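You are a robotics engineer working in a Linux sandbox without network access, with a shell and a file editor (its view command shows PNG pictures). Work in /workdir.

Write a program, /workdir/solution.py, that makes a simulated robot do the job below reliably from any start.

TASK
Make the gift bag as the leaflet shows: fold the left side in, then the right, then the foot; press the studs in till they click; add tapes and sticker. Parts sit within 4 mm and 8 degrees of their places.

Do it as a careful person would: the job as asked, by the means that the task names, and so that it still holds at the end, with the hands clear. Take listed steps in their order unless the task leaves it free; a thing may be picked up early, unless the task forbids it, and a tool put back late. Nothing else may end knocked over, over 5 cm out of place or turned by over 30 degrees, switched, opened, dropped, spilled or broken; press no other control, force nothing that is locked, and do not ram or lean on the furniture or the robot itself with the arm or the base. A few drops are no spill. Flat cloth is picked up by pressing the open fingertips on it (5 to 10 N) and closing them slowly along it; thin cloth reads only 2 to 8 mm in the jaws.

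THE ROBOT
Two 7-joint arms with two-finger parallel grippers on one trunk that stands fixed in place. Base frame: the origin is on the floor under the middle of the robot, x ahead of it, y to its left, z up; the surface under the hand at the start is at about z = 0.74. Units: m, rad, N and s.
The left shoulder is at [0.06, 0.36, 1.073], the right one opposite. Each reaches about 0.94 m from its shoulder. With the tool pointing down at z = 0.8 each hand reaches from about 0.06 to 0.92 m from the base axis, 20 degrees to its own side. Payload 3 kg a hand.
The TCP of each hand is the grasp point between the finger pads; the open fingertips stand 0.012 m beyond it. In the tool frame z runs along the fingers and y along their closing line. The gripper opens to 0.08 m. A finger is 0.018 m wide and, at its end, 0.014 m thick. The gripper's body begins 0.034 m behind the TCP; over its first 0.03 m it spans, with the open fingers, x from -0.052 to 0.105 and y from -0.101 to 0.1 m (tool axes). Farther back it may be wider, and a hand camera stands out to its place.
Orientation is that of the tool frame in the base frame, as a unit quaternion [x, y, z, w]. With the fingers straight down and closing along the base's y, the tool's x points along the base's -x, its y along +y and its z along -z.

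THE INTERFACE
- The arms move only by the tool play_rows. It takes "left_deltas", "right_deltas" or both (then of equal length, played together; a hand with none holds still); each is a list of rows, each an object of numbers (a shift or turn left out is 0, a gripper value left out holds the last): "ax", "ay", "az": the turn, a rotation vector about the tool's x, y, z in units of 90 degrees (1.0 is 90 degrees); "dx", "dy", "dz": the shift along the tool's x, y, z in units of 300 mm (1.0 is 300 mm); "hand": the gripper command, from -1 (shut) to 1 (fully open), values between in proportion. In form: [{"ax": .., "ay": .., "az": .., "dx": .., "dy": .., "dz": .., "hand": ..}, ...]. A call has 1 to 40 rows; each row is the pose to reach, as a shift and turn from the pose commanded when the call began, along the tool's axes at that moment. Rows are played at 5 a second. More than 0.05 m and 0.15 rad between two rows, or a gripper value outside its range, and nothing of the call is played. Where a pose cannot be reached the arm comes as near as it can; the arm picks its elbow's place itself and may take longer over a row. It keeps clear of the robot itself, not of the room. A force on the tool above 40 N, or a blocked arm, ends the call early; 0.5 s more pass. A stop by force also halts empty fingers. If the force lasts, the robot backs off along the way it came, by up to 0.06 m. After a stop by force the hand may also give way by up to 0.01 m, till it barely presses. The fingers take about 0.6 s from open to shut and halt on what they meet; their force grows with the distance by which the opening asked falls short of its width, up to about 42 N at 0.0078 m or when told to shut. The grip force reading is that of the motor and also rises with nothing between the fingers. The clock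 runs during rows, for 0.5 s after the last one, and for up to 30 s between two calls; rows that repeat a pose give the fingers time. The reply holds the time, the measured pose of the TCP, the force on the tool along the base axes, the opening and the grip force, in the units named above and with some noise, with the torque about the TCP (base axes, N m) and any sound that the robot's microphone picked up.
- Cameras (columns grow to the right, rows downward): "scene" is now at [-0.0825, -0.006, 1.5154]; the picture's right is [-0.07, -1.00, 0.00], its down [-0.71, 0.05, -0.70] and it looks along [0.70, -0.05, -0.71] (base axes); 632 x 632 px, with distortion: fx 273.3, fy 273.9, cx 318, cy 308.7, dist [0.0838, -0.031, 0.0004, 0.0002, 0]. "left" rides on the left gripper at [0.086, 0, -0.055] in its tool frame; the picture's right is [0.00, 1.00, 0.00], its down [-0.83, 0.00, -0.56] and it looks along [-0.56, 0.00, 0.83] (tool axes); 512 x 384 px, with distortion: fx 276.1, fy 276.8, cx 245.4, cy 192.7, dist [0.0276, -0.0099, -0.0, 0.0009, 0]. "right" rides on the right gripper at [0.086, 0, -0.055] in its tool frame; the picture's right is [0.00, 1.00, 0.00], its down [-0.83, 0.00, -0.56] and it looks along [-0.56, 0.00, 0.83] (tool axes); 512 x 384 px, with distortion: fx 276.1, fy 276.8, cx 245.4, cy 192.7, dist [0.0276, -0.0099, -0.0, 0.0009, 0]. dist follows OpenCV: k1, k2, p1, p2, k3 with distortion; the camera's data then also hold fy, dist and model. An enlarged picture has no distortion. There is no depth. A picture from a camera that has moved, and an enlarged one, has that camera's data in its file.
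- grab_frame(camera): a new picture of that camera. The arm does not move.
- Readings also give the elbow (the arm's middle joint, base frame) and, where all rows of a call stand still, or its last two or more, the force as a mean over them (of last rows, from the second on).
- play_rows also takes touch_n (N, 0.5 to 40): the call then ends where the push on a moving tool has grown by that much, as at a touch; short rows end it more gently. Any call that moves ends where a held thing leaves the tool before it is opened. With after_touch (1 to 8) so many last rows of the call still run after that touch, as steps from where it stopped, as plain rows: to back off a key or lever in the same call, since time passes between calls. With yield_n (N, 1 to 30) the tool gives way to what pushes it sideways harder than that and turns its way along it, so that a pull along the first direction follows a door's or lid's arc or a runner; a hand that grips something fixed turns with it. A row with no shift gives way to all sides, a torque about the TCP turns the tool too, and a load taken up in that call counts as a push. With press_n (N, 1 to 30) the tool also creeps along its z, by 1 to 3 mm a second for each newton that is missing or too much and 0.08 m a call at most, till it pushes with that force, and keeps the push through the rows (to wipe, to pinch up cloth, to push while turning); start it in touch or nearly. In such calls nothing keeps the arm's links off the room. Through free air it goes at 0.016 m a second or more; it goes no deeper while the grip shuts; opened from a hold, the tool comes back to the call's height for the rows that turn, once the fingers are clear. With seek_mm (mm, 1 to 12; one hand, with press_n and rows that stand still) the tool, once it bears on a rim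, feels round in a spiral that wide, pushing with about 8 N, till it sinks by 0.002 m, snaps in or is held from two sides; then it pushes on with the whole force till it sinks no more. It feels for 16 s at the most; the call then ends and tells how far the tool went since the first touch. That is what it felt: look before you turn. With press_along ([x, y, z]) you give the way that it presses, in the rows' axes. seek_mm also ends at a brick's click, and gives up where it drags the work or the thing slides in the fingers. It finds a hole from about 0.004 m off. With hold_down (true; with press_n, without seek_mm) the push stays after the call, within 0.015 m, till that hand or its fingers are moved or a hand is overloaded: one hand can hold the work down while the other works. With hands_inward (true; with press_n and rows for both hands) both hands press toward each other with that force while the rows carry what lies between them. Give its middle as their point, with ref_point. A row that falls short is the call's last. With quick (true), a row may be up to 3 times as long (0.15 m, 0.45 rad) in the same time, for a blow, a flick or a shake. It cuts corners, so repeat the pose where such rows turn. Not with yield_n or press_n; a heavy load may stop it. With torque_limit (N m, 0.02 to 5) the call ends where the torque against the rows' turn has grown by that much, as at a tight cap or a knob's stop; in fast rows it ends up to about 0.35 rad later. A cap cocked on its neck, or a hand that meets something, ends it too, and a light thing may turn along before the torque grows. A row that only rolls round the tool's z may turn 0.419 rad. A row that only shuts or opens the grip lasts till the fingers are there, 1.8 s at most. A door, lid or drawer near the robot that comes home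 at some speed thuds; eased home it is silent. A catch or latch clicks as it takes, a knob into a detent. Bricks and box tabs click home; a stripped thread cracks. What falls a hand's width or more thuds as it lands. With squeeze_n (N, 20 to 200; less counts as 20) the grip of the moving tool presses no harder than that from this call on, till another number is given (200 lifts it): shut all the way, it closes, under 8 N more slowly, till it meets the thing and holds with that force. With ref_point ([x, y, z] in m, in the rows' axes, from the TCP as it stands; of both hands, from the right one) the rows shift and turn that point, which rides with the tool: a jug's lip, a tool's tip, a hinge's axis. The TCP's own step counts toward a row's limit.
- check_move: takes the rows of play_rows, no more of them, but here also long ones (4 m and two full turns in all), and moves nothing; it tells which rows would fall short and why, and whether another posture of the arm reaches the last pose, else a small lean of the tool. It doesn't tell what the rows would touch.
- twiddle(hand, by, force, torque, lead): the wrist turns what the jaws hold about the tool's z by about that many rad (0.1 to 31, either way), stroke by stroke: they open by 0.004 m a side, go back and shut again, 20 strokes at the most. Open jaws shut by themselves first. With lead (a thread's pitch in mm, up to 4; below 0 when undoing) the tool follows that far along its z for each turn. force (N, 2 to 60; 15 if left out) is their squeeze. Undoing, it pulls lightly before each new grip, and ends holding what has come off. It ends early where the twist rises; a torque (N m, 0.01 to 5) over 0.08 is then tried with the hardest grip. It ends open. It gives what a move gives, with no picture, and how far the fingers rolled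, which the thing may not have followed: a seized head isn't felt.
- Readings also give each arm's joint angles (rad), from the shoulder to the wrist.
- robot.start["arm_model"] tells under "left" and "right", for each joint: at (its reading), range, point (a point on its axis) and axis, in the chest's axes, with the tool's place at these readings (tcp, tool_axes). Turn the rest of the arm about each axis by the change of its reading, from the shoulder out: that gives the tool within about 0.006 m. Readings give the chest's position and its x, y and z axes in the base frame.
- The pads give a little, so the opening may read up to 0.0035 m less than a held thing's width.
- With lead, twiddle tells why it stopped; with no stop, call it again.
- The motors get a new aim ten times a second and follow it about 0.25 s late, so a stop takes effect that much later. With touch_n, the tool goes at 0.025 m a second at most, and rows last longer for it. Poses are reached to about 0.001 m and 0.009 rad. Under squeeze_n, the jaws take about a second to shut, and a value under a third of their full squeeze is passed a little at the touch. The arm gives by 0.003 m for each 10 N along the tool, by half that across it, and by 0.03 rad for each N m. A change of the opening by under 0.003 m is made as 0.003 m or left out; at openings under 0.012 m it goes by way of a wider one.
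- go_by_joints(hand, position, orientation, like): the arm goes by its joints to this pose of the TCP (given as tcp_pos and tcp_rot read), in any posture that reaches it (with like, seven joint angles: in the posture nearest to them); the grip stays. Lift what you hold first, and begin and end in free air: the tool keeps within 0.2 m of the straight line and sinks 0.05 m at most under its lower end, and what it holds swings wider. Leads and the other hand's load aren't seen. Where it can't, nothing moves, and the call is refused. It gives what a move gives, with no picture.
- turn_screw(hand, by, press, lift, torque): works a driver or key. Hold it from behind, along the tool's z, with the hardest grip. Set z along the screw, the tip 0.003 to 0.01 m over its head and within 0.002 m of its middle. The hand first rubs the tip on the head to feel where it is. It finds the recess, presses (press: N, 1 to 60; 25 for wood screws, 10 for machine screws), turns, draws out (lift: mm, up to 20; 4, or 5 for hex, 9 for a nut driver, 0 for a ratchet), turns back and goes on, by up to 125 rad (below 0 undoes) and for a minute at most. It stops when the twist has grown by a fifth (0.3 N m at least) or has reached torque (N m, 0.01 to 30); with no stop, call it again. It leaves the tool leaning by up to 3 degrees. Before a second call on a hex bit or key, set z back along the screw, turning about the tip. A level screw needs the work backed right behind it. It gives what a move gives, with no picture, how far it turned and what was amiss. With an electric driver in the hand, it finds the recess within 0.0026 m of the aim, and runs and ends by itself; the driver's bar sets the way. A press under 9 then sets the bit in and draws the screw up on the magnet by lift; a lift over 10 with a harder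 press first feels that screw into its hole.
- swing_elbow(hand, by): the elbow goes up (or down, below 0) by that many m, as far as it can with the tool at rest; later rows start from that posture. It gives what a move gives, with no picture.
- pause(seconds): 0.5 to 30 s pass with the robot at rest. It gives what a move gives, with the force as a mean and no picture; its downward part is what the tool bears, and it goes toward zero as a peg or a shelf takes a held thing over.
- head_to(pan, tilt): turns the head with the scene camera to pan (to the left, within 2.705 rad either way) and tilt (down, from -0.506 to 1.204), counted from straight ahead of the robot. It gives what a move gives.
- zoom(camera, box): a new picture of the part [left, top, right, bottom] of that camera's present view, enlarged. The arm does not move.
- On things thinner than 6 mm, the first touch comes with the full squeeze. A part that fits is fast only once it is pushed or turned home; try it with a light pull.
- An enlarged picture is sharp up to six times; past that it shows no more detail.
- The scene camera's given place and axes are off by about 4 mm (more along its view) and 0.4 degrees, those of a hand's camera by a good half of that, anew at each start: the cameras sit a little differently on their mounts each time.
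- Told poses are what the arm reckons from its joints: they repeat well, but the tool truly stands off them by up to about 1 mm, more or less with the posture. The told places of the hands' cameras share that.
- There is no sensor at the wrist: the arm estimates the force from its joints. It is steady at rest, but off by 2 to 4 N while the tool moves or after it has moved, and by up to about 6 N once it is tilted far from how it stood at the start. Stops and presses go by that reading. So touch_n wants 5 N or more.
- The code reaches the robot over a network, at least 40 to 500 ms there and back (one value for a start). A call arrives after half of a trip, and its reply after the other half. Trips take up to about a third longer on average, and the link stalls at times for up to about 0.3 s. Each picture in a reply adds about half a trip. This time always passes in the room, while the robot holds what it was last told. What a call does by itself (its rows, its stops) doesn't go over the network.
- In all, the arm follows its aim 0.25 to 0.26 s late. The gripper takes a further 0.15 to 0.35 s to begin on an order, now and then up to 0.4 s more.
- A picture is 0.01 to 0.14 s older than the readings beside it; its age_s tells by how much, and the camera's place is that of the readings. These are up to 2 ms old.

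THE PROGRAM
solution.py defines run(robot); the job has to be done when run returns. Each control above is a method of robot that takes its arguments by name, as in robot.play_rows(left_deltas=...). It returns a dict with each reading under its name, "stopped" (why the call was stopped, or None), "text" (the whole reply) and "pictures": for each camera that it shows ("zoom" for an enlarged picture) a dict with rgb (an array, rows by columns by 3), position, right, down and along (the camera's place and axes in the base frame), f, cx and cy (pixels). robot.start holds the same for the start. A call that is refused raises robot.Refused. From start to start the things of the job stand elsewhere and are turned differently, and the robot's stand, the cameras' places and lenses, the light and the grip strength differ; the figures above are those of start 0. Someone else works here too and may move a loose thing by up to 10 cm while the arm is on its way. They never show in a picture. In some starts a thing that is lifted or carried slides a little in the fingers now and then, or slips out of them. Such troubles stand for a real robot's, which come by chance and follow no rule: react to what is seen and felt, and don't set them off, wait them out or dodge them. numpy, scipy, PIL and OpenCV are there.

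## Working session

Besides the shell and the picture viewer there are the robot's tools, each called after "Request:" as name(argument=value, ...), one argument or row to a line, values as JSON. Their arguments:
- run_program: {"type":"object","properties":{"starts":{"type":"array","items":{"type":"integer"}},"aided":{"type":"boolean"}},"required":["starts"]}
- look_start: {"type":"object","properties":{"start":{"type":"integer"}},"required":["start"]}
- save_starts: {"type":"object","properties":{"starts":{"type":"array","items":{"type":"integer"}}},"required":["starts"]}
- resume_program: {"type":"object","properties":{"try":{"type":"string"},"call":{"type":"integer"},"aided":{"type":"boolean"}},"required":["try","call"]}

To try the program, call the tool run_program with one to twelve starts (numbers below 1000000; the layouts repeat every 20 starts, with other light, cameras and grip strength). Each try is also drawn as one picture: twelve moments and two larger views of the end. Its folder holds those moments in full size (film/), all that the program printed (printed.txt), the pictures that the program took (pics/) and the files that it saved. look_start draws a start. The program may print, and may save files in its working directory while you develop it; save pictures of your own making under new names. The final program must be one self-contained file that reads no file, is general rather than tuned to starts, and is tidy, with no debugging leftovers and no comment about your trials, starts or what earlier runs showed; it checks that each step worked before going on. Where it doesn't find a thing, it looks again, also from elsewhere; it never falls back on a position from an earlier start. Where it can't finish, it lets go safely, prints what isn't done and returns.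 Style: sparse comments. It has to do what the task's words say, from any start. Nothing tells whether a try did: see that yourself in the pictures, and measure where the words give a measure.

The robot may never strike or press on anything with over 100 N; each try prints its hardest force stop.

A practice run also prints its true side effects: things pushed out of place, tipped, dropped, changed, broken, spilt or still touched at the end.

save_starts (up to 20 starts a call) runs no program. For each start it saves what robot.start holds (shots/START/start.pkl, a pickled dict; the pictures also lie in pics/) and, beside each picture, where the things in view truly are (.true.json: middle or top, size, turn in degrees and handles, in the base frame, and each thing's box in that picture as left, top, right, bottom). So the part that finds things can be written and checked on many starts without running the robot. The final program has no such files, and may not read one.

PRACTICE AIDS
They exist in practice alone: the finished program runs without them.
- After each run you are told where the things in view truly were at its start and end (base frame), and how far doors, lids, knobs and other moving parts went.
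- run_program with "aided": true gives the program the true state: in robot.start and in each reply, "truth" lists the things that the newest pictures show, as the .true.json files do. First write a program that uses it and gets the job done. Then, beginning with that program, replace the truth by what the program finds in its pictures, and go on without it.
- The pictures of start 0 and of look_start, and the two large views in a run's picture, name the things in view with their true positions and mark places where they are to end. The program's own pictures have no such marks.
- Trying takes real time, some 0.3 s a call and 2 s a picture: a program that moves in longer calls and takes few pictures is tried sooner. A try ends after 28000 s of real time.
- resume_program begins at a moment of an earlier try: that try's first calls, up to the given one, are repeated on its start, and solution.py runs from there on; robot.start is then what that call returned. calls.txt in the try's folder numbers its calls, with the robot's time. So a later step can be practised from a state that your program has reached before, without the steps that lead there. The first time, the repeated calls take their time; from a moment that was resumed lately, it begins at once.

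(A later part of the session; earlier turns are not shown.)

```bash
cd /workdir; cat src/10_math.py src/40_arm.py
```

```text
"""Gift bag: fold the three flaps, press in the studs, add the tapes and the sticker."""
from collections import namedtuple
from contextlib import suppress
from functools import cached_property
from itertools import chain, product

import cv2
import numpy as np
from scipy.spatial.transform import Rotation

X, Y, Z = np.eye(3)
NO_POINTS = np.zeros((0, 3))
rad, deg = np.radians, np.degrees

TABLE_Z = 0.74
WORK_AREA = np.array(list(product((0.22, 0.98), (-0.56, 0.52), [TABLE_Z])))

# The bag's frame: u to the right, v from the foot to the mouth.
HALF_U, HALF_V = 0.08, 0.11
SIDE, FOOT, FOOT_TAPER = 0.092, 0.04, 0.006
LEFT_FLAP, RIGHT_FLAP, FOOT_FLAP, PANEL_FACE = range(4)
FLAP_NAMES = ("left side", "right side", "foot")
HINGE_RISE = (0.0003, 0.001, 0.002)
OPEN_ANGLES = rad([20.0, 20.0, 32.0])
STUD_PLACES = ((0.0, -0.09), (-0.055, -0.09), (0.055, -0.09))

Label = namedtuple("Label", "name colour length width v")
LABELS = (Label("first tape", "white", 0.06, 0.019, -0.035),
          Label("second tape", "white", 0.06, 0.019, 0.08),
          Label("sticker", "purple", 0.052, 0.03, 0.023))


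class Trouble(Exception):
    """A step can't go on as planned."""


class OutOfReach(Trouble):
    """An arm fell short of a pose."""


def unit(v):
    return np.asarray(v, float) / (np.linalg.norm(v) + 1e-12)


def turn(vector):
    return Rotation.from_rotvec(vector).as_matrix()


def heading(angle):
    return np.array([np.cos(angle), np.sin(angle), 0.0])


def azimuth(v):
    return np.arctan2(v[1], v[0])


def apart(a, b):
    """The level distance between two points."""
    return np.hypot(*(a - b)[:2])


def nearest(cloud, point):
    return np.hypot(*(cloud - point)[:, :2].T).min()


def wrap(angle, centre=0.0):
    return centre + (angle - centre + np.pi) % (2 * np.pi) - np.pi


def ramp(x, low, high):
    return np.clip((x - low) / (high - low), 0.0, 1.0)


def nth(items, k):
    return items[min(k, len(items) - 1)]


def disc(size):
    return cv2.getStructuringElement(cv2.MORPH_ELLIPSE, (size, size))


def blobs(mask, least=1):
    """The pixels (column, row) of each connected patch, largest first."""
    count, labels, stats, _ = cv2.connectedComponentsWithStats(mask.astype(np.uint8))
    order = sorted(range(1, count), key=lambda k: -stats[k, 4])
    return [np.argwhere(labels == k)[:, ::-1].astype(float) for k in order if stats[k, 4] >= least]


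def depth_in(polygon, points):
    """How far each point lies inside a convex polygon."""
    polygon = np.asarray(polygon)[:, :2]
    edges = np.roll(polygon, -1, axis=0) - polygon
    normals = np.c_[-edges[:, 1], edges[:, 0]] / (np.linalg.norm(edges, axis=1, keepdims=True) + 1e-12)
    if np.sum(normals * (polygon.mean(0) - polygon)) < 0:
        normals = -normals
    return (np.asarray(points)[..., :2] @ normals.T - np.sum(normals * polygon, axis=1)).min(-1)


def crossing(eyes, points, guess):
    """Where the lines from the eyes through the points meet; near the guess where they leave it open."""
    across = [np.eye(3) - np.outer(ray, ray) for ray in map(unit, np.subtract(points, eyes))] + [0.01 * np.eye(3)]
    return np.linalg.solve(sum(across), sum(a @ point for a, point in zip(across, [*points, guess])))


def grid(*axes):
    return np.array(list(product(*axes)))


def rings(centre, radius, heights=(0.0,), count=4):
    """Points on level circles round a centre."""
    return centre + np.array([radius * heading(2 * np.pi * k / count) + Z * h for k in range(count) for h in heights])


def solve(misses, x, width, rounds=5):
    """Robust least squares. Misses and unknowns come in units of their spread; misses beyond `width` count little."""
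    for _ in range(rounds):
        miss = misses(x)
        slopes = np.array([misses(x + 1e-3 * step) - miss for step in np.eye(len(x))]) / 1e-3
        weighted = slopes / (1 + (miss / width) ** 2) ** 1.5
        x = x - np.linalg.solve(weighted @ slopes.T + np.eye(len(x)), weighted @ miss + x)
    return x


class Pose:
    """A place with three axes (columns). Adding a vector shifts it."""

    def __init__(self, at, axes):
        self.at, self.axes = np.array(at, float), np.array(axes, float)

    def __add__(self, shift):
        return Pose(self.at + shift, self.axes)

    def world(self, points):
        return self.at + np.asarray(points) @ self.axes.T

    def local(self, points):
        return (points - self.at) @ self.axes

    def turn_to(self, other):
        return Rotation.from_matrix(self.axes.T @ other.axes).as_rotvec()

    def distance(self, other):
        """About how far the parts of a hand lie apart in the two poses."""
        return np.linalg.norm(self.at - other.at) + 0.08 * np.linalg.norm(self.turn_to(other))


class Box:
    """A box between two corners in the axes of a pose."""

    def __init__(self, pose, low, high):
        self.pose, self.low, self.high = pose, np.minimum(low, high), np.maximum(low, high)

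    def points(self, spacing=1.0):
        counts = np.ceil((self.high - self.low) / spacing).astype(int) + 1
        lattice = grid(*map(np.linspace, self.low, self.high, counts))
        return self.pose.world(lattice[np.any(np.isclose(lattice, self.low) | np.isclose(lattice, self.high), axis=1)])

    def gap(self, cloud):
        """The distance to the nearest point of a cloud; below zero where that lies inside."""
        beyond = np.abs(self.pose.local(cloud) - (self.high + self.low) / 2) - (self.high - self.low) / 2
        return (np.linalg.norm(np.maximum(beyond, 0), axis=1) + np.minimum(beyond.max(1), 0)).min(initial=1.0)

    def blocks(self, eye, points, margin=0.0):
        """Which points it hides from an eye."""
        start, rays = self.pose.local(eye), (points - eye) @ self.pose.axes + 1e-12
        ends = np.sort([(self.low - margin - start) / rays, (self.high + margin - start) / rays], axis=0)
        return np.maximum(ends[0].max(-1), 0.0) < np.minimum(ends[1].min(-1), 1.0)


def clearance(boxes, cloud):
    return min(box.gap(cloud) for box in boxes)


# ---------------------------------------------------------------- the robot

TIP = 0.012
WIDE = 0.08
WRIST = -0.207 * Z
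ELBOW_LIMIT = -0.5
REST_JOINTS = (0.1, -0.59, -0.38, 2.52, -0.22, 1.18, -0.13)


def pointing(yaw=0.0, pitch=0.0, roll=0.0):
    """Tool axes with the fingers down. At no yaw the camera is on the robot's side; pitch raises it."""
    return turn(Z * yaw) @ np.diag([-1.0, 1.0, -1.0]) @ turn(Y * pitch) @ turn(X * roll)


def placing(point, axes, target):
    """The pose that brings a point of the tool to a target."""
    return Pose(target - axes @ np.asarray(point, float), axes)


def hand_boxes(pose, width):
    """The fingers (the first four boxes), the body, the camera and the wrist."""
    fingers = [((-half, side * width / 2, near), (half, side * (width / 2 + thick), far)) for side in (-1, 1)
               for half, thick, near, far in ((0.009, 0.014, -0.012, TIP), (0.011, 0.027, -0.034, -0.012))]
    body = [((-0.033, -0.102, -0.11), (0.033, 0.102, -0.034)), ((-0.052, -0.102, -0.11), (0.0, 0.102, -0.044)),
            ((0.0, -0.035, -0.11), (0.106, 0.035, -0.034)), ((-0.06, -0.06, -0.26), (0.06, 0.06, -0.11))]
    return [Box(pose, low, high) for low, high in fingers + body]


def surface(boxes, spacing=0.012):
    return np.vstack([box.points(spacing) for box in boxes])


def between(start, way, step):
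    """Poses along straight legs, at most `step` apart."""
    poses = []
    for a, b in zip([start] + way, way):
        twist = a.turn_to(b)
        count = int(max(np.linalg.norm(b.at - a.at) / step, np.linalg.norm(twist) / min(0.14, 20 * step)) + 0.999) or 1
        poses += [Pose(a.at + (b.at - a.at) * k / count, a.axes @ turn(twist * k / count)) for k in range(1, count + 1)]
    return poses


class Arm:
    def __init__(self, rig, side, sign):
        self.rig, self.side, self.sign = rig, side, sign
        self.shoulder = np.array([0.06, 0.36 * sign, 1.073])
        self.rest = Pose((0.42, 0.48 * sign, 1.1), pointing())
        self.aim = self.pose

    def read(self, name):
        return self.rig.readings[f"{self.side}_{name}"]

    @property
    def pose(self):
        return Pose(self.read("tcp_pos"), Rotation.from_quat(self.read("tcp_rot")).as_matrix())

    @property
    def width(self):
        return self.read("width")

    @property
    def load(self):
        return self.read("contact_force")[2]

    def solids(self, camera):
        """Points round each part of the arm that can come before a camera."""
        hand = [box.points(0.04) for box in hand_boxes(self.pose, self.width)]
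        if camera == self.side:
            return hand[:4]
        ball = 0.085 * np.array([unit(corner) for corner in product((-1, 0, 1), repeat=3)])
        joints = self.shoulder, np.array(self.read("elbow")), self.pose.world(WRIST)
        return hand + [np.vstack([a + ball, b + ball]) for a, b in zip(joints, joints[1:])]

    def raise_elbow(self):
        self.rig.call("swing_elbow", hand=self.side, by=0.15)

    def settle(self):
        """Brings the elbow of a resting arm back over its shoulder, out of the head's view."""
        if np.abs(np.subtract(self.read("joint angles"), REST_JOINTS)).max() > 0.45:
            orientation = Rotation.from_matrix(self.rest.axes).as_quat().tolist()
            try:
                self.rig.call("go_by_joints", hand=self.side, position=self.rest.at.tolist(), orientation=orientation,
                              like=list(REST_JOINTS))
            except Trouble:
                self.raise_elbow()
            self.aim = self.pose

    def yaw(self, pose):
        """The hand's turn about the vertical, within the range that its wrist has."""
        _, _, z, w = Rotation.from_matrix(pose.axes @ pointing().T).as_quat()
        return wrap(2 * np.arctan2(z, w), -1.22 * self.sign)

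    def span(self, pose):
        x, y, z = pose.local(self.shoulder) - WRIST
        return np.hypot(np.hypot(x, y) - 0.088, z)

    def slack(self, pose):
        """How far the wrist is from the limits of its reach; from the near one, also with the hand lifted."""
        return min(0.715 - self.span(pose), self.span(pose) - 0.185, self.span(pose + Z * 0.1) - 0.185)

    def can_turn(self, pose):
        return -3.45 < self.sign * (self.yaw(pose) - azimuth(pose.world(WRIST) - self.shoulder)) < 1.9

    def row(self, pose, width):
        numbers = np.r_[self.aim.local(pose.at) / 0.3, self.aim.turn_to(pose) / (np.pi / 2)]
        row = dict(zip(("dx", "dy", "dz", "ax", "ay", "az"), numbers.tolist()))
        return row if width is None else {**row, "hand": float(2 * width / WIDE - 1)}

    def move(self, *way, step=0.045, width=None, **options):
        self.rig.play({self: list(way)}, step, {self: width}, **options)

    def grip(self, width):
        self.move(self.aim, width=width)

    def lift(self, back=Z, distance=0.05):
        self.move(self.aim + back * 0.3 * distance, self.aim + back * distance, step=0.012)

    def press(self, touch, force):
        """Comes down to a pose in which the tool just touches, and bears on it with about that force."""
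        self.move(self.aim + Z * (touch.at[2] + 0.005 - self.aim.at[2]), step=0.012)
        idle, depth = self.load, 0.0
        self.move(touch + Z * 0.001, step=0.002)
        while self.load - idle < force - 2.0:
            if depth > 0.018:
                raise Trouble("the hand finds nothing to press on")
            depth += np.clip(0.00014 * (force - self.load + idle), 0.0008, 0.0022)
            self.move(touch + Z * -depth, step=0.0012)

    def outward(self, pose):
        return heading(azimuth(pose.world(WRIST) - self.shoulder))

    def skirting(self, start, goal):
        """The way between two poses. It bends outward where the wrist would pass too near the shoulder."""
        yaws = self.yaw(start), self.yaw(goal)
        axes = pointing(np.mean(yaws)) if abs(yaws[1] - yaws[0]) > 2.0 else start.axes @ turn(start.turn_to(goal) / 2)
        middle = Pose((start.at + goal.at) / 2, axes)
        bends = {bulge: [middle + self.outward(middle) * bulge, goal] for bulge in 0.03 * np.arange(5)}
        spans = {bulge: min(map(self.span, [start] + between(start, bend, 0.04))) for bulge, bend in bends.items()}
        return [start] + bends[max(bends, key=lambda bulge: min(spans[bulge], 0.22) - 0.05 * bulge)]

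    def route(self, goal, cloud, low, margin):
        """A way to a pose that keeps a margin from the obstacles, and at least at height `low`."""
        start = self.aim
        if apart(start.at, goal.at) < 0.02 and np.linalg.norm(start.turn_to(goal)) < 0.2:
            return [goal]

        def room(poses):
            return min(clearance(hand_boxes(pose, self.width), cloud) for pose in poses)

        wanted = min(margin, room([start, goal]) - 0.002)
        for top in low + margin * np.array([0, 1, 2, 3, 4, 6, 8, 11]):
            way = self.skirting(*[pose + Z * max(top - pose.at[2], 0.0) for pose in (start, goal)])
            if room(between(way[0], way[1:], margin)) >= wanted:
                break
        return way + [goal]


class Rig:
    """The robot's calls, with the latest readings and how the cameras sit."""

    def __init__(self, robot):
        self.robot, self.readings, self.clicks = robot, robot.start, 0
        self.arms = self.left, self.right = Arm(self, "left", 1), Arm(self, "right", -1)
        self.mounts = {camera: np.zeros(6) for camera in ("left", "right", "scene")}
        self.tints, self.gaze = {}, None
        self.lenses = {camera: View(robot.start["pictures"][camera], camera, np.zeros(6)) for camera in self.mounts}

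    def call(self, name, **arguments):
        try:
            reply = getattr(self.robot, name)(**arguments)
        except self.robot.Refused as refusal:
            raise Trouble(f"{name} was refused: {refusal}") from None
        if "left_tcp_pos" in reply:
            self.readings = reply
        sounds = [line for line in reply["text"].splitlines() if line.startswith("heard")]
        self.clicks += any("snap" in line or "click" in line for line in sounds)
        return reply

    def safe_rows(self):
        """How many rows the right arm may travel before its elbow could have drifted out into the shelves."""
        if self.right.read("elbow")[1] < ELBOW_LIMIT + 0.07:
            self.right.raise_elbow()
        return max(int((self.right.read("elbow")[1] - ELBOW_LIMIT) / 0.035), 2)

    def play(self, ways, step, widths, wary=False, **options):
        """Moves hands along their ways. A hand's width is one for all rows, or one for each."""
        tracks = {arm: between(arm.aim, way, step) for arm, way in ways.items()}
        openings = {arm: np.atleast_1d(widths.get(arm)) for arm in ways}
        length, numbers = max(map(len, tracks.values())), range(0)
        while numbers.stop < length:
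            numbers = range(numbers.stop, min(numbers.stop + (self.safe_rows() if wary else 40), length))
            rows = {f"{arm.side}_deltas": [arm.row(nth(track, k), nth(openings[arm], k)) for k in numbers]
                    for arm, track in tracks.items()}
            reply = self.call("play_rows", **rows, **options)
            short = "out of reach" in reply["text"] or "robot's body" in (reply["stopped"] or "")
            for arm, track in tracks.items():
                arm.aim = arm.pose if short or reply["stopped"] else nth(track, numbers[-1])
            if short:
                raise OutOfReach("a pose is out of reach")
            if reply["stopped"]:
                raise Trouble(reply["stopped"])

    def travel(self, goals, cloud, low, widths, margin=0.025):
        """Takes hands through free air and checks that they got there."""
        for limit in (0.0025, 0.005, 0.005, 0.005):
            ways = {arm: arm.route(goal, cloud, low, margin) for arm, goal in goals.items()}
            with suppress(OutOfReach):
                self.play(ways, 1.8 * margin, widths, wary=self.right in ways)
            goals = {arm: goal for arm, goal in goals.items() if arm.pose.distance(goal) > limit}
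            if not goals:
                return
            for arm in goals:
                arm.aim = arm.pose
        raise OutOfReach("a hand doesn't get to its place")

    def turn_head(self, gaze):
        if gaze != self.gaze:
            self.call("head_to", pan=gaze[0], tilt=gaze[1])
            self.gaze, self.lenses["scene"] = gaze, self.picture("scene")

    def picture(self, camera, around=None):
        """A new view, enlarged round some points if they are given. What the arms cover is hidden in it."""
        if around is None:
            picture = self.call("grab_frame", camera=camera)["pictures"][camera]
        else:
            lens = self.lenses[camera]
            if camera != "scene":
                around = lens.told.world(CAMERA.local(getattr(self, camera).pose.local(around)))
            pixels, size = lens.project(around), np.array(lens.hidden.shape[::-1])
            half = size * np.clip(np.max(np.ptp(pixels, axis=0) / size), 0.17, 0.99) / 2
            middle = np.clip((pixels.min(0) + pixels.max(0)) / 2, half, size - half)
            box = np.r_[middle - half, middle + half].astype(int).tolist()
            picture = self.call("zoom", camera=camera, box=box)["pictures"]["zoom"]
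        view = View(picture, camera, self.mounts[camera], self.tints.get(camera))
        self.tints.setdefault(camera, view.tint)
        view.hidden = view.cover([solid for arm in self.arms for solid in arm.solids(camera)], 4)
        return view
```

```bash
cd /workdir; cat src/50_table.py src/55_loose.py
```

```text
# ---------------------------------------------------------------- keeping track of the table

GAZES = ((0.0, 0.9), (0.0, 0.75), (0.25, 0.9), (-0.25, 0.9))


class Workplace:
    """Knows where things lie, looks at them, and moves the hands among them."""

    def __init__(self, robot):
        self.rig = Rig(robot)
        self.left, self.right = self.rig.arms
        self.table_z, self.table, self.overview = TABLE_Z, None, None
        self.sheet, self.fixtures, self.studs = None, {}, []
        self.unsure_flap, self.filled, self.carrying = None, [], set()

    def fixed(self):
        """Points on the fixtures, on the strips' free ends and on the wall behind the table."""
        boxes = list(self.fixtures.values())
        if "tape holder" in self.fixtures:
            boxes.append(Box(self.fixtures["tape holder"].pose, (-0.052, -0.08, RACK_TOP), (0.052, 0.08, RACK_TOP)))
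        back = self.table[:, 0].max() + 0.01
        wall = Box(Pose(Z * self.table_z, np.eye(3)), (back, -0.7, 0.0), (back, 0.7, 0.45))
        return np.vstack([box.points(0.012) for box in boxes] + [wall.points(0.04)])

    def obstacles(self, but=None):
        studs = [Stud(place).points() for place in self.studs if but is None or apart(place, but) > 0.012]
        return np.vstack([self.fixed()] + studs)

    def bag_boxes(self, sheet):
        frame = Pose(sheet.centre, np.c_[sheet.u, sheet.v, Z])
        heads = [Box(frame, (u - 0.007, v - 0.007, 0), (u + 0.007, v + 0.007, 0.015)) for u, v in self.filled]
        return sheet.boxes() + heads

    def everything(self):
        if self.sheet is None:
            return NO_POINTS
        return np.vstack([self.obstacles(), surface(self.bag_boxes(self.sheet))])

    def travel(self, arm, goal, width=None, low=0.07):
        """Takes one hand to a pose while the other rests."""
        other = self.left if arm is self.right else self.right
        self.park([other])
        self.rig.travel({arm: goal}, self.everything(), self.table_z + low, {arm: width})

    def park(self, arms):
        goals = {arm: arm.rest for arm in arms if np.linalg.norm(arm.aim.at - arm.rest.at) > 0.005}
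        try:
            if goals:
                self.rig.travel(goals, self.everything(), self.table_z + (0.1 if self.sheet else 0.36), {})
        except OutOfReach:
            # A cramped arm gets home by its joints, if it is high enough for that.
            if min(arm.aim.at[2] for arm in goals) < self.table_z + 0.09:
                raise
        for arm in goals:
            arm.settle()

    def picture(self, camera, around=None, margin=0.0):
        """A view in which all that lies farther than a margin beyond the table is hidden."""
        view = self.rig.picture(camera, around)
        rows, columns = np.indices(view.hidden.shape)[:, ::4, ::4]
        ground = view.meet(view.rays(np.dstack([columns, rows]).astype(float)), self.table_z)
        beyond = (depth_in(self.table, ground) < -margin).reshape(rows.shape).astype(np.uint8)
        view.hidden |= cv2.resize(beyond, view.hidden.shape[::-1], interpolation=cv2.INTER_NEAREST) > 0
        return view

    def survey(self):
        """Parks the hands and maps the table with the head's camera; the head turns if something is missing."""
        self.park(self.rig.arms)
        for gaze in GAZES:
            self.rig.turn_head(gaze)
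            view = self.overview = self.rig.picture("scene", WORK_AREA)
            if self.locate_table(view) and self.locate_sheet(view) and self.locate_fixtures(view):
                break
        else:
            raise Trouble("the sheet or the tape holder isn't to be seen")
        self.studs = []
        self.note_studs(view, 0.3)
        if len(self.studs) + len(self.filled) < len(STUD_PLACES):
            corners = grid(self.sheet.centre[0] + np.array([-0.15, 0.15]), (-0.2, 0.48), [self.table_z])
            self.note_studs(self.picture("scene", corners), 0.15)

    def locate_table(self, view):
        table = find_table(view, self.table_z)
        if table is not None:
            self.table = table
            view.hidden |= ~view.cover([table], 1)
        return table is not None

    def locate_fixtures(self, view):
        unseen = view.hidden
        view.hidden = unseen | view.cover(self.sheet.faces(), 2)
        for name in FIXTURES:
            box = find_fixture(view, name, self.table_z, self.fixtures.get(name))
            if box:
                self.fixtures[name] = box
                view.hidden |= view.cover([box.points()], 1)
        view.hidden = unseen
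        return "tape holder" in self.fixtures

    def locate_sheet(self, view):
        flap = self.unsure_flap
        if self.sheet is None:
            middle = np.r_[WORK_AREA.mean(0)[:2], self.table_z + 0.001]
            searches = [([Sheet([*middle, yaw, *OPEN_ANGLES]) for yaw in (-np.pi / 2, np.pi / 2)], 0.5, np.pi / 2)]
        else:
            states = [self.sheet]
            if flap is not None:
                states = [self.sheet.bent(flap, angle) for angle in (OPEN_ANGLES[flap], 1.8, 2.55, 3.05)]
            searches = [(states, 0.13, 0.56), (states, 0.45, 1.2)]
        for guesses, span, swing in searches:
            sheet, share = find_sheet(view, guesses, span, swing)
            if flap is not None:
                sheet, share = fit_sheet([view], read_angle(view, sheet, flap))
            if share > 0.4:
                self.sheet = sheet
                return True
        return False

    def note_studs(self, view, least):
        """Adds the loose studs that a view shows."""
        printed = [box for name, box in self.fixtures.items() if name != "tape holder"]
        for place, patch in gold_patches(view, self.table_z + 0.009, least):
            # An empty socket glints like a small stud.
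            sockets = STUD_PLACES if stud_share(view, place, patch) < 0.35 else self.filled
            known = self.studs + [self.sheet.at(u, v) for u, v in sockets]
            if (depth_in(self.table, place) > 0 and all(apart(place, spot) > 0.015 for spot in known)
                    and not any(box.blocks(view.eye.at, place[None], -0.002 * (box.low[1] < 0))[0] for box in printed)):
                self.studs.append(place)

    def viewpoint(self, arm, target, distance, yaw, taken=()):
        """A free pose near that yaw from which the hand's camera has the target in its middle, or None."""
        cloud = self.everything()
        for change, pitch, factor in sorted(product((0, -0.25, 0.25, -0.5, 0.5), (0, -0.2, 0.2, -0.4), (1.0, 1.2)),
                                            key=lambda option: abs(option[0]) + abs(option[1]) + option[2]):
            pose = placing(CAMERA.world(Z * distance * factor), pointing(yaw + change, pitch), target)
            if (arm.slack(pose) > 0.02 and arm.can_turn(pose) and clearance(hand_boxes(pose, WIDE), cloud) > 0.02
                    and all(abs(wrap(yaw + change - other)) > 0.6 for other in taken)):
                return pose
        return None

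    def viewpoints(self, arm, target, distance, yaws, width=None):
        """Takes a hand in turn to each side of a target that it can get to."""
        taken = []
        for yaw in yaws:
            pose = self.viewpoint(arm, target, distance, yaw, taken)
            if pose is not None:
                self.travel(arm, pose, width)
                taken.append(arm.yaw(pose))
                yield pose

    def looks(self, arm, *arguments, **options):
        return (self.picture(arm.side) for _ in self.viewpoints(arm, *arguments, **options))

    def calibrate(self):
        """Finds how the three cameras sit and how high the table is, by looking at the sheet from all sides."""
        self.survey()
        sheet = self.sheet
        views = [self.picture("scene", np.vstack(sheet.faces()) + 0.2 * (np.vstack(sheet.faces()) - sheet.centre))]
        for arm in self.rig.arms:
            views += self.looks(arm, sheet.centre, 0.3, arm.sign * np.array([-1.2, 0.0, 1.2]), width=WIDE)
        mounts, sheet, shares = fit_mounts(views, sheet)
        if len(mounts) < 3 or min(shares) < 0.45:
            raise Trouble("the views of the sheet don't agree")
        self.rig.mounts, self.sheet, self.table_z = mounts, sheet, sheet.centre[2] - 0.001

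    def sheet_in(self, views, reaches):
        """The sheet as close views show it against the bare table, or None."""
        for view in views:
            view.hidden |= view.cover([box.points(0.04) for box in self.fixtures.values()], 6)
        sheet, share = fit_sheet(views, self.sheet, reaches)
        return sheet if share > 0.45 else None

    def refit(self, views):
        sheet = self.sheet_in(views, (0.012, 0.005, 0.0025))
        if sheet is None:
            raise Trouble("the sheet isn't where it was")
        self.sheet = sheet

    def sheet_in_place(self, arm):
        seen = self.sheet_in([self.picture(arm.side)], (0.005, 0.0025))
        return seen is not None and apart(seen.centre, self.sheet.centre) < 0.006

    def confirm_sheet(self, arm):
        if not self.sheet_in_place(arm):
            raise Trouble("the sheet has moved")

    def free_shift(self, cloud, sheets, hands, supports, clutter=NO_POINTS):
        """The shortest shift of the sheet that leaves room for a step. Gives it, its cost, and the room as things are.

        The step takes the sheet through `sheets` and the arms through `hands` (arm, pose, width).
        The `supports` have to stay on the table, and the sheet also clear of the `clutter`.
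        """
        crowd = np.vstack([cloud, clutter])
        own, swept = self.bag_boxes(self.sheet), [box for sheet in sheets for box in self.bag_boxes(sheet)]
        tools = [box for _, pose, width in hands for box in hand_boxes(pose, width)]

        def room(shift, floor):
            reach = [arm.slack(pose + shift) for arm, pose, _ in hands]
            margin = min(reach + [depth_in(self.table, supports + shift).min() - 0.01])
            for boxes, points in ((swept, crowd - shift), (tools, cloud - shift)):
                for box in boxes:
                    if margin < floor:
                        return margin
                    margin = min(margin, box.gap(points))
            return margin

        best, least = np.zeros(3), np.inf
        snug = min(clearance(own, cloud), 0.004) - 0.001
        for shift in sorted(grid(range(-20, 21), range(-30, 31), [0]) / 100, key=np.linalg.norm):
            length = np.linalg.norm(shift)
            if length > least:
                break
            cost = length + 12 * max(0.022 - room(shift, 0.022 - (least - length) / 12), 0.0)
            if cost < least and all(clearance(own, cloud - shift * part) >= snug for part in (0.15, 0.3, 0.5, 0.75)):
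                best, least = shift, cost
        return best, least, room(np.zeros(3), -1.0)

    def drag(self, shift):
        """Slides the sheet along the table under shut fingertips."""
        layers = 0.0013 * np.sum(self.sheet.angles > 2.0)
        touch = placing(Z * TIP, pointing(), self.sheet.at(0, -0.005, layers))
        arm = max((arm for arm in self.rig.arms if arm not in self.carrying),
                  key=lambda arm: min(arm.slack(touch), arm.slack(touch + shift)))
        self.travel(arm, touch + Z * 0.09, 0.0)
        self.refit([self.picture(arm.side)])
        arm.press(touch, 15.0)
        arm.move(arm.aim + shift * 1.08, step=0.005)
        arm.lift()
        self.sheet = self.sheet.moved(self.sheet.centre + shift, self.sheet.yaw)
        self.survey()


# ---------------------------------------------------------------- loose studs

STUD_WIDTH = 0.024
# How far beyond the TCP a stud's head sits: as deep in the jaws as the table allows, or proud of the fingertips.
DEEP, PROUD = 0.0045, 0.008


class Tidier(Workplace):
    """Takes up loose studs and makes room round the sheet."""

    def __init__(self, robot):
        super().__init__(robot)
        self.picker, self.held, self.grip_pitch = self.left, None, 0.0

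    def examine(self, near):
        """Looks closely at a stud from two sides or more, with the hand that is to take it."""
        above = placing(Z * TIP, pointing(), near)
        arm = self.picker = self.left if self.left.slack(above) > min(0.03, self.right.slack(above)) else self.right
        self.studs = [place for place in self.studs if apart(place, near) > 0.012] + [near]
        views, places, screens = [], [], self.sheet.boxes()[:PANEL_FACE] + list(self.fixtures.values())
        for _ in self.viewpoints(arm, near, 0.19, arm.sign * np.array([0.0, -1.3, 1.3, -2.5]), STUD_WIDTH):
            view = self.picture(arm.side, rings(near, 0.04), 0.04)
            found = [place for place, _ in gold_patches(view, near[2], 0.4) if apart(place, near) < 0.035]
            if found:
                views, places = views[-2:] + [view], places[-2:] + [min(found, key=lambda place: apart(place, near))]
                near = self.studs[-1] = crossing([view.eye.at for view in views], places, near)
                stud = fit_stud(views, near, screens) if len(views) > 1 else None
                if stud:
                    self.studs[-1] = stud.centre
                    return self.at_rest(stud)
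            elif depth_in(self.table, near) < 0 or clearance(screens, near[None]) > 0.04:
                break
        self.free_from_sheet(Stud(near))
        raise Trouble("the stud isn't to be seen there")

    def at_rest(self, stud):
        """Rounds a stud's tilt and height to those at which it can lie on a level."""
        tilt = min(RESTING_TILTS, key=lambda tilt: abs(tilt - stud.tilt))
        if abs(tilt - stud.tilt) > rad(13) or self.on_flap(stud):
            return stud
        stud = Stud(stud.centre, Z * np.cos(tilt) + heading(azimuth(stud.axis)) * np.sin(tilt))
        floor = self.table_z + 0.001 * (depth_in(self.sheet.faces()[PANEL_FACE], stud.centre) > 0)
        rise = stud.centre[2] - stud.extent(-Z) - floor
        return Stud(stud.centre - Z * rise * (abs(rise) < 0.0025), stud.axis)

    def on_flap(self, stud):
        spots = [(box, box.pose.local(stud.centre) * (1, 1, np.sign(np.cos(angle))))
                 for box, angle in zip(self.sheet.boxes(), self.sheet.angles)]
        return any(np.all((spot > box.low + 0.002 * Z) & (spot < box.high + 0.012 * Z)) for box, spot in spots)

    def grasp_plan(self, stud, seat, askew=False):
        """The best pose in which to take a stud by its head, and the room left. Held askew, it can only be moved."""
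        arm, lying = self.picker, azimuth(-stud.axis)
        if abs(stud.axis[2]) > 0.999:
            yaws = [(yaw, 0.0005 * abs(yaw)) for yaw in arm.sign * np.arange(-30, 13) * np.pi / 24]
        elif askew:
            yaws = [(lying + twist, 0.004 * abs(np.sin(2 * twist))) for twist in np.arange(48) * np.pi / 24]
        else:
            yaws = [(lying, 0.0), (lying + np.pi, 0.005)]
        cloud = np.vstack([self.obstacles(but=stud.centre), surface(self.sheet.boxes()[:PANEL_FACE], 0.006)])
        offsets = cloud - stud.centre
        cloud = cloud[(offsets[:, 2] > seat - 0.0108) & (np.linalg.norm(offsets, axis=1) < 0.25)]
        # The wrist can turn a fallen stud farthest if it takes it off the middle and with the camera low.
        best_across = -0.004 * (stud.tilt > rad(20) and not askew)
        best_pitch = rad(-15) * (stud.tilt > rad(60) and not askew)
        options, pitches = [], rad([0, -8, 8, -15, 15, -24, 24])
        for (yaw, penalty), pitch, across in product(yaws, pitches, (-0.004, -0.0025, 0, 0.0025, 0.004)):
            below = stud.extent(-Z) - 0.0009 - (0.009 + np.sign(pitch) * across) * abs(np.sin(pitch))
            depth = max(seat, TIP - below / np.cos(pitch))
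            penalty += 0.02 * abs(pitch - best_pitch) + 0.6 * abs(across - best_across) + (depth - seat)
            options.append((penalty, placing((across, 0, depth), pointing(yaw, pitch), stud.centre)))
        best, least = None, np.inf
        for penalty, pose in sorted(options, key=lambda option: option[0]):
            if penalty < least and arm.can_turn(pose):
                boxes = hand_boxes(pose, STUD_WIDTH) + hand_boxes(pose + pose.axes[:, 2] * -0.02, STUD_WIDTH)
                room = min(arm.slack(pose), clearance(boxes, cloud))
                cost = penalty + np.interp(room, (-1.0, 0.002, 0.008), (4.0, 0.005, 0.0))
                if cost < least:
                    best, least = (pose, room), cost
        if best is None:
            raise Trouble("the hand can't turn to the stud")
        return best

    def pick(self, stud, seat=DEEP):
        pose, room = self.grasp_plan(stud, seat)
        if room < 0.001 and self.free_from_sheet(stud):
            stud = self.examine(stud.centre)
            pose, room = self.grasp_plan(stud, seat)
        if room < 0.001:
            pose, room = self.grasp_plan(stud, seat, askew=True)
        if room < -0.003:
            raise Trouble("there is no room for the hand at the stud")
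        arm, back = self.picker, -pose.axes[:, 2]
        self.travel(arm, pose + back * 0.055, STUD_WIDTH, 0.06)
        view = self.picture(arm.side, margin=0.02)
        if not any(apart(place, stud.centre) < 0.005 for place, _ in gold_patches(view, stud.centre[2], 0.3)):
            raise Trouble("the stud has gone")
        arm.move(pose + back * 0.015, step=0.02 if room > 0.005 else 0.005)
        idle = arm.load
        arm.move(pose, step=0.0025)
        if arm.load - idle > 9.0:
            raise Trouble("the fingers bear on something beside the stud")
        arm.grip(0.0)
        self.studs = [place for place in self.studs if apart(place, stud.centre) > 0.012]
        self.held, self.grip_pitch = Stud(pose.local(stud.centre), stud.axis @ pose.axes), np.arcsin(pose.axes[2, 0])
        arm.lift(back, 0.05 if room < 0.005 or self.on_flap(stud) else 0.008)
        if not self.holds_stud():
            raise Trouble("the fingers missed the stud")
        if self.on_flap(stud) and not self.sheet_in_place(arm):
            arm.move(pose, step=0.006)
            self.release_stud()
            raise Trouble("the stud is caught in the flap")

    def carry(self, pose):
        """Takes the held stud to a pose, low over the table so that it can't fall far."""
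        self.rig.travel({self.picker: pose}, self.everything(), self.table_z + 0.025, {}, 0.011)

    def release_stud(self, rise=0.05):
        self.picker.grip(STUD_WIDTH)
        self.held = None
        self.picker.lift(Z, rise)

    def holds_stud(self):
        if not 0.008 < self.picker.width < 0.018:
            self.held = None
        return self.held is not None

    def free_from_sheet(self, stud):
        """Drags the sheet off a stud that it hides or crowds. Tells whether it did."""
        if depth_in(self.sheet.faces()[PANEL_FACE], stud.centre) > -0.02 or stud.centre[2] > self.table_z + 0.013:
            return False
        column = rings(stud.centre, 0.02, np.arange(5) / 100, 12)
        shift, _, room = self.free_shift(self.obstacles(), [self.sheet], [], self.sheet.inner_corners(0.5), column)
        if room > 0.005 or not shift.any():
            return False
        self.drag(shift)
        return True

    def set_aside(self):
        """Sets the held stud down on a free spot, as upright as the wrist can bring it. Gives the spot."""
        arm, held = self.picker, self.held
        upright = wrap(np.arctan2(held.axis[0], -held.axis[2]), rad(30))
        pitches = [pitch for pitch in upright - RESTING_TILTS if rad(-33) < pitch < rad(75)]
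        pitch = min(pitches[0], rad(52)) if pitches and abs(held.axis[1]) < 0.15 else self.grip_pitch
        axes = pointing(arm.sign * np.pi / 2 if pitch > rad(26) else 0.0, pitch)
        height = self.table_z + Stud(Z, axes @ held.axis).extent(-Z)
        cloud, holder = self.everything(), self.fixtures.get("stud holder")
        remote = max(self.sheet.centre[1] + 0.3, holder.pose.at[1] + 0.07 if holder else 0.0)

        def cost(spot):
            pose = placing(held.centre, axes, spot)
            room = min(nearest(cloud, spot) - 0.035, depth_in(self.table, spot) - 0.08, arm.slack(pose) - 0.03,
                       clearance(hand_boxes(pose, STUD_WIDTH), cloud))
            cramp = 30 * max(0.015 - room, 0.0) + (not arm.can_turn(pose))
            return apart(spot, arm.aim.at) + 3 * max(remote - spot[1], 0.0) + cramp

        spot = min(grid(np.arange(0.36, 0.8, 0.02), np.arange(0.1, 0.45, 0.02), [height]), key=cost)
        pose = placing(held.centre, axes, spot)
        self.carry(pose + Z * 0.009)
        with suppress(Trouble):
            arm.move(pose + Z * -0.005, step=0.0015, touch_n=7.0)
        self.release_stud()
        self.studs.append(spot)
        return self.studs[-1]

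    def make_room(self, needs):
        """Clears studs away and drags the sheet till `needs()`, the last arguments of free_shift, are met."""
        for _ in range(10):
            faces = self.sheet.faces()
            crowding = [place for place in self.studs if max(depth_in(face, place) for face in faces) > -0.02]
            crowding.sort(key=lambda place: apart(place, self.sheet.centre))
            if not crowding:
                shift, cost, room = self.free_shift(self.obstacles(), *needs())
                if room > 0.01:
                    return
                if self.studs and cost > self.free_shift(self.fixed(), *needs())[1] + 0.08:
                    crowding = sorted(self.studs, key=lambda place: -self.free_shift(
                        np.vstack([self.fixed(), Stud(place).points()]), *needs())[1])
                elif np.linalg.norm(shift) > 0.008:
                    self.drag(shift)
                elif room > 0.002:
                    return
                else:
                    break
            if crowding:
                self.pick(self.examine(crowding[0]))
                self.set_aside()
                self.survey()
        raise Trouble("there is no room round the sheet")
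```

```bash
cd /workdir; cat src/60_fold.py src/70_studs.py src/90_job.py
```

```text
# ---------------------------------------------------------------- folding

HOLD_WIDTH, LEAN = 0.05, rad(35)
LOW_EDGE, HIGH_EDGE = (-0.009, 0, TIP), (0.009, 0, TIP)
# The fingertip's way round a fold line: degrees and distance.
SIDE_SWEEP = ((8, 0.105), (10, 0.082), (25, 0.078), (45, 0.075), (70, 0.065), (90, 0.055), (110, 0.045), (130, 0.035),
              (145, 0.03))
FOOT_SWEEP = ((13, 0.055), (20, 0.036), (40, 0.034), (70, 0.032), (90, 0.03), (110, 0.028), (130, 0.025), (145, 0.024))
# Where the other hand holds, where the fingers cross the fold line, their opening, and how far inside it they crease.
Fold = namedtuple("Fold", "hold along width inset sweep")
FOLDS = (Fold((0.06, 0.02, 0.0), (0.0, -0.03), 0.05, 0.004, SIDE_SWEEP),
         Fold((-0.055, -0.03, 0.001), (0.0, 0.02), 0.05, 0.0035, SIDE_SWEEP),
         Fold((0.01, 0.02, 0.002), (-0.02, 0.0), 0.03, 0.0037, FOOT_SWEEP))
FOLDED = rad([160, 160, 154])


class Folder(Tidier):
    """Turns the sheet to face the robot and folds its flaps."""

    def turn_plan(self, corner, angle):
        """Pushing a side flap's edge near a corner swings the sheet round a point on its far side."""
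        sheet = self.sheet
        pivot = sheet.centre - 0.115 * unit(sheet.at(0.145 * corner[0], HALF_V * corner[1]) - sheet.centre)
        start = sheet.at(0.145 * corner[0], (HALF_V + 0.012) * corner[1], 0.008)

        def swung(point, by):
            return pivot + turn(Z * by) @ (point - pivot)

        angles = np.linspace(-0.05 * np.sign(angle), angle, 2 + int(abs(angle) / 0.12))
        fingers = [placing(Z * TIP, pointing(), swung(start, by)) for by in angles]
        sheets = [sheet.moved(swung(sheet.centre, by), sheet.yaw + by) for by in np.linspace(0, angle, 4)]
        arm = max(self.rig.arms, key=lambda arm: min(map(arm.slack, fingers)))
        supports = np.vstack([rings(state.centre, 0.04) for state in sheets])
        return sheets, [(arm, pose, 0.0) for pose in fingers], supports

    def square_up(self):
        """Turns the open sheet till its foot faces the robot."""
        for _ in range(14):
            error = wrap(-np.pi / 2 - self.sheet.yaw)
            if abs(error) < rad(8):
                return
            angle = np.clip(error, -0.62, 0.62)
            corner = min(((side, -side * np.sign(angle)) for side in (-1, 1)),
                         key=lambda corner: self.free_shift(self.fixed(), *self.turn_plan(corner, angle))[1])
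            self.make_room(lambda: self.turn_plan(corner, angle))
            sheets, hands, _ = self.turn_plan(corner, angle)
            arm, fingers = hands[0][0], [pose for _, pose, _ in hands]
            self.travel(arm, fingers[0] + Z * 0.1, 0.0)
            arm.move(fingers[0] + Z * 0.03)
            arm.move(*fingers, step=0.012)
            arm.move(fingers[-2], fingers[-2] + Z * 0.08, step=0.02)
            self.sheet = sheets[-1]
            self.survey()
        raise Trouble("the sheet won't turn")

    def fold_plan(self, flap):
        """The holding and the folding arm, the one's pose, and the other's poses up to the crease."""
        sheet, fold = self.sheet, FOLDS[flap]
        holder, folder = (self.left, self.right) if flap == RIGHT_FLAP else (self.right, self.left)
        hold = placing(LOW_EDGE, pointing(azimuth(-holder.sign * sheet.u), LEAN), sheet.at(*fold.hold))
        hinge, out = sheet.hinge(flap)
        hinge = hinge + sheet.u * fold.along[0] + sheet.v * fold.along[1] + Z * 0.001
        axes = pointing(azimuth(out), LEAN)
        sweep = [placing(HIGH_EDGE, axes, hinge + distance * (out * np.cos(rad(angle)) + Z * np.sin(rad(angle))))
                 for angle, distance in fold.sweep]
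        # A flap that stood up again was pressed too far inside; one that stayed a little open, right on the fold line.
        inset = fold.inset + (0.0, -0.002, 0.0015)[np.digitize(sheet.angles[flap], (1.0, 2.2))]
        sweep += [placing(LOW_EDGE, axes, hinge - out * reach + Z * height)
                  for reach, height in ((0.01, 0.0055), (inset, 0.0))]
        return holder, folder, hold, sweep

    def fold_needs(self, flap):
        holder, folder, hold, sweep = self.fold_plan(flap)
        hands = [(holder, hold, HOLD_WIDTH)] + [(folder, pose, FOLDS[flap].width) for pose in sweep[:2] + sweep[-1:]]
        return [self.sheet], hands, self.sheet.inner_corners(0.9)

    def fold(self, flap):
        """One hand holds the panel while the other sweeps the flap over and creases it."""
        self.make_room(lambda: self.fold_needs(flap))
        holder, folder, hold, sweep = self.fold_plan(flap)
        out = self.sheet.hinge(flap)[1]
        back = {holder: -holder.sign * self.sheet.u * 0.06 + Z * 0.11, folder: out * 0.01 + Z * 0.11}
        self.rig.travel({holder: hold + back[holder], folder: sweep[0] + back[folder]}, self.everything(),
                        self.table_z + 0.13, {holder: HOLD_WIDTH, folder: FOLDS[flap].width})
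        self.refit([self.picture(arm.side) for arm in (holder, folder)])
        _, _, hold, sweep = self.fold_plan(flap)
        holder.move(hold + Z * 0.02)
        holder.press(hold, 14.0)
        self.confirm_sheet(folder)
        self.unsure_flap = flap
        folder.move(sweep[0] + Z * 0.03)
        folder.move(*sweep[:-1], step=0.008)
        folder.press(sweep[-1], 25.0)
        self.rig.call("pause", seconds=1.0)
        self.sheet = self.sheet.bent(flap, rad(174))
        for arm, away in ((folder, out * 0.08), (holder, back[holder])):
            arm.move(arm.aim + Z * 0.02, step=0.01)
            arm.move(arm.aim + away * (1, 1, 0) + Z * 0.09)

    def is_folded(self, flap):
        """Looks at how a flap lies; at the foot, whose rise the head can't see, from the side."""
        self.survey()
        if flap == FOOT_FLAP and self.sheet.angles[flap] > 0.85:
            views = list(self.looks(self.left, self.sheet.at(0, -0.06), 0.26, (-0.9, 0.9), width=WIDE))
            self.sheet = self.sheet.bent(flap, rad(166))
            self.refit(views)
            angle = foot_angle(views, self.sheet) if len(views) == 2 else None
            self.sheet = self.sheet.bent(flap, angle or rad(100))
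        self.unsure_flap = None
        return self.sheet.angles[flap] > FOLDED[flap]

    def finish_flap(self, flap):
        for _ in range(3):
            if self.is_folded(flap):
                return
            if flap == LEFT_FLAP and self.sheet.angles[flap] < 1.0:
                self.square_up()
            self.fold(flap)
        if not self.is_folded(flap):
            raise Trouble("the flap springs back")


# ---------------------------------------------------------------- setting the studs

class StudSetter(Folder):
    """Stands studs upright and presses them into their sockets."""

    def __init__(self, robot):
        super().__init__(robot)
        self.sought = []

    def find_stud(self):
        """The place of a loose stud; where the head shows none, the hand's camera looks round."""
        if not self.studs:
            self.survey()
        for u, v in product((-0.25, 0.0, -0.42, 0.22), (0.0, 0.12)):
            if self.studs:
                break
            for view in self.looks(self.left, self.sheet.at(u, v), 0.32, (-1.3, 1.3), width=WIDE):
                self.note_studs(view, 0.2)
        if not self.studs:
            raise Trouble("no loose stud is to be seen")
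        foot = self.sheet.at(*STUD_PLACES[0])

        def cost(place):
            return apart(place, foot) + sum(apart(place, tried) < 0.02 for tried in self.sought)

        self.sought.append(min(self.studs, key=cost))
        return self.sought[-1]

    def fetch_stud(self, seat):
        """Ends with a stud held straight, pin down."""
        place = self.find_stud()
        for _ in range(7):
            stud = self.examine(place)
            self.pick(stud, seat if stud.tilt < rad(7) else DEEP)
            if stud.tilt < rad(7) and abs(self.grip_pitch) < 0.05:
                return
            place = self.set_aside()
        raise Trouble("the stud won't stand upright")

    def stud_pose(self, place, head):
        """The pose in which the pin of a stud, with its head at that point of the tool, meets a socket."""
        return placing(head, pointing(self.sheet.yaw + np.pi / 2), self.sheet.at(*place, 0.0107))

    def stud_needs(self):
        hands = [(self.left, self.stud_pose(place, Z * DEEP), STUD_WIDTH) for place in STUD_PLACES]
        return [self.sheet], hands, self.sheet.inner_corners(0.9)

    def sight_foot(self, place):
        """Finds the bag anew from above a socket. The gap under the foot blurs its outline, so the print tells v."""
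        view = self.picture(self.picker.side)
        self.refit([view])
        sheet = self.sheet
        fold = sheet.points(FOOT_FLAP, np.array([(0.0, place[0] + side) for side in np.linspace(-0.02, 0.02, 21)]))
        self.sheet = sheet.moved(sheet.centre - sheet.v * view.edge_miss(view.vivid, fold, -sheet.v), sheet.yaw)
        return view

    def push_home(self, touch):
        """Pushes on a stud, harder by steps, till it clicks."""
        arm, clicks, depth = self.picker, self.rig.clicks, 0.007
        arm.move(touch + Z * 0.014, touch + Z * 0.003, step=0.003)
        idle = arm.load
        with suppress(Trouble):
            while self.rig.clicks == clicks and depth < 0.02 and arm.load - idle < 34:
                arm.move(touch + Z * -depth, step=0.002)
                depth += 0.002
        arm.move(touch + Z * -0.001, step=0.004)
        if self.rig.clicks == clicks:
            raise Trouble("the stud doesn't click")

    def stand_in_socket(self, place):
        """Leaves the held stud standing in a socket, with the shut fingertips over it."""
        arm, touch = self.picker, self.stud_pose(place, self.held.centre)
        arm.move(touch + Z * 0.014, touch + Z * -0.0005, step=0.002)
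        self.release_stud(0.03)
        view, head = self.sight_foot(place), self.sheet.at(*place, 0.013)
        if not any(apart(spot, head) < 0.006 for spot, _ in gold_patches(view, head[2], 0.4)):
            raise Trouble("the stud doesn't stand in its socket")
        arm.grip(0.0)

    def set_stud(self, place):
        """The first stud stays in the jaws till it clicks, or the foot would spring up and throw it."""
        self.make_room(self.stud_needs)
        self.fetch_stud(DEEP if self.filled else PROUD)
        self.carry(self.stud_pose(place, self.held.centre) + Z * 0.018)
        self.sight_foot(place)
        if not self.holds_stud():
            raise Trouble("the stud slipped out")
        if self.filled:
            self.stand_in_socket(place)
        self.push_home(self.stud_pose(place, self.held.centre if self.held else Z * (TIP + 0.005)))
        self.filled.append(place)
        self.sheet = self.sheet.bent(FOOT_FLAP, np.pi)
        if self.held:
            self.release_stud()
        else:
            self.picker.lift()


# ---------------------------------------------------------------- the job

class BagMaker(Labeller):
    """Takes the leaflet's steps in their order."""

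    def steps(self):
        yield "finding the sheet", self.calibrate
        for flap, name in enumerate(FLAP_NAMES):
            yield f"folding the {name}", self.finish_flap, flap
        for number, place in enumerate(STUD_PLACES, 1):
            yield f"setting stud {number}", self.set_stud, place
        for label in LABELS:
            yield f"laying the {label.name}", self.lay, label
            yield f"smoothing the {label.name}", self.smooth, label
        yield "leaving the bag on the table", self.make_room, lambda: ([self.sheet], [], self.sheet.inner_corners(0.8))

    def recover(self):
        """Lets go safely and gets both hands clear."""
        for arm in self.rig.arms:
            if arm.aim.at[2] < self.table_z + 0.08:
                arm.lift()
        if self.holds_stud():
            self.set_aside()
        self.park(self.rig.arms)

    def attempt(self, name, step, *arguments):
        """Tries a step some times, with a fresh look after each setback. Tells whether it was done."""
        for setbacks in range(6):
            try:
                if setbacks:
                    self.recover()
                    self.survey()
                step(*arguments)
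                return True
            except (Trouble, np.linalg.LinAlgError, cv2.error) as trouble:
                print(f"{name}: {trouble}")
        return False

    def make(self):
        """Does the steps till one fails. Gives what isn't done."""
        steps = list(self.steps())
        while steps and self.attempt(*steps[0]):
            steps.pop(0)
        undone = self.flaws + [step[0] for step in steps]
        return undone if self.attempt("getting clear", self.recover) else undone + ["getting clear"]


def run(robot):
    undone = BagMaker(robot).make()
    print("Not done: " + "; ".join(undone) if undone else "The gift bag is made.")
```

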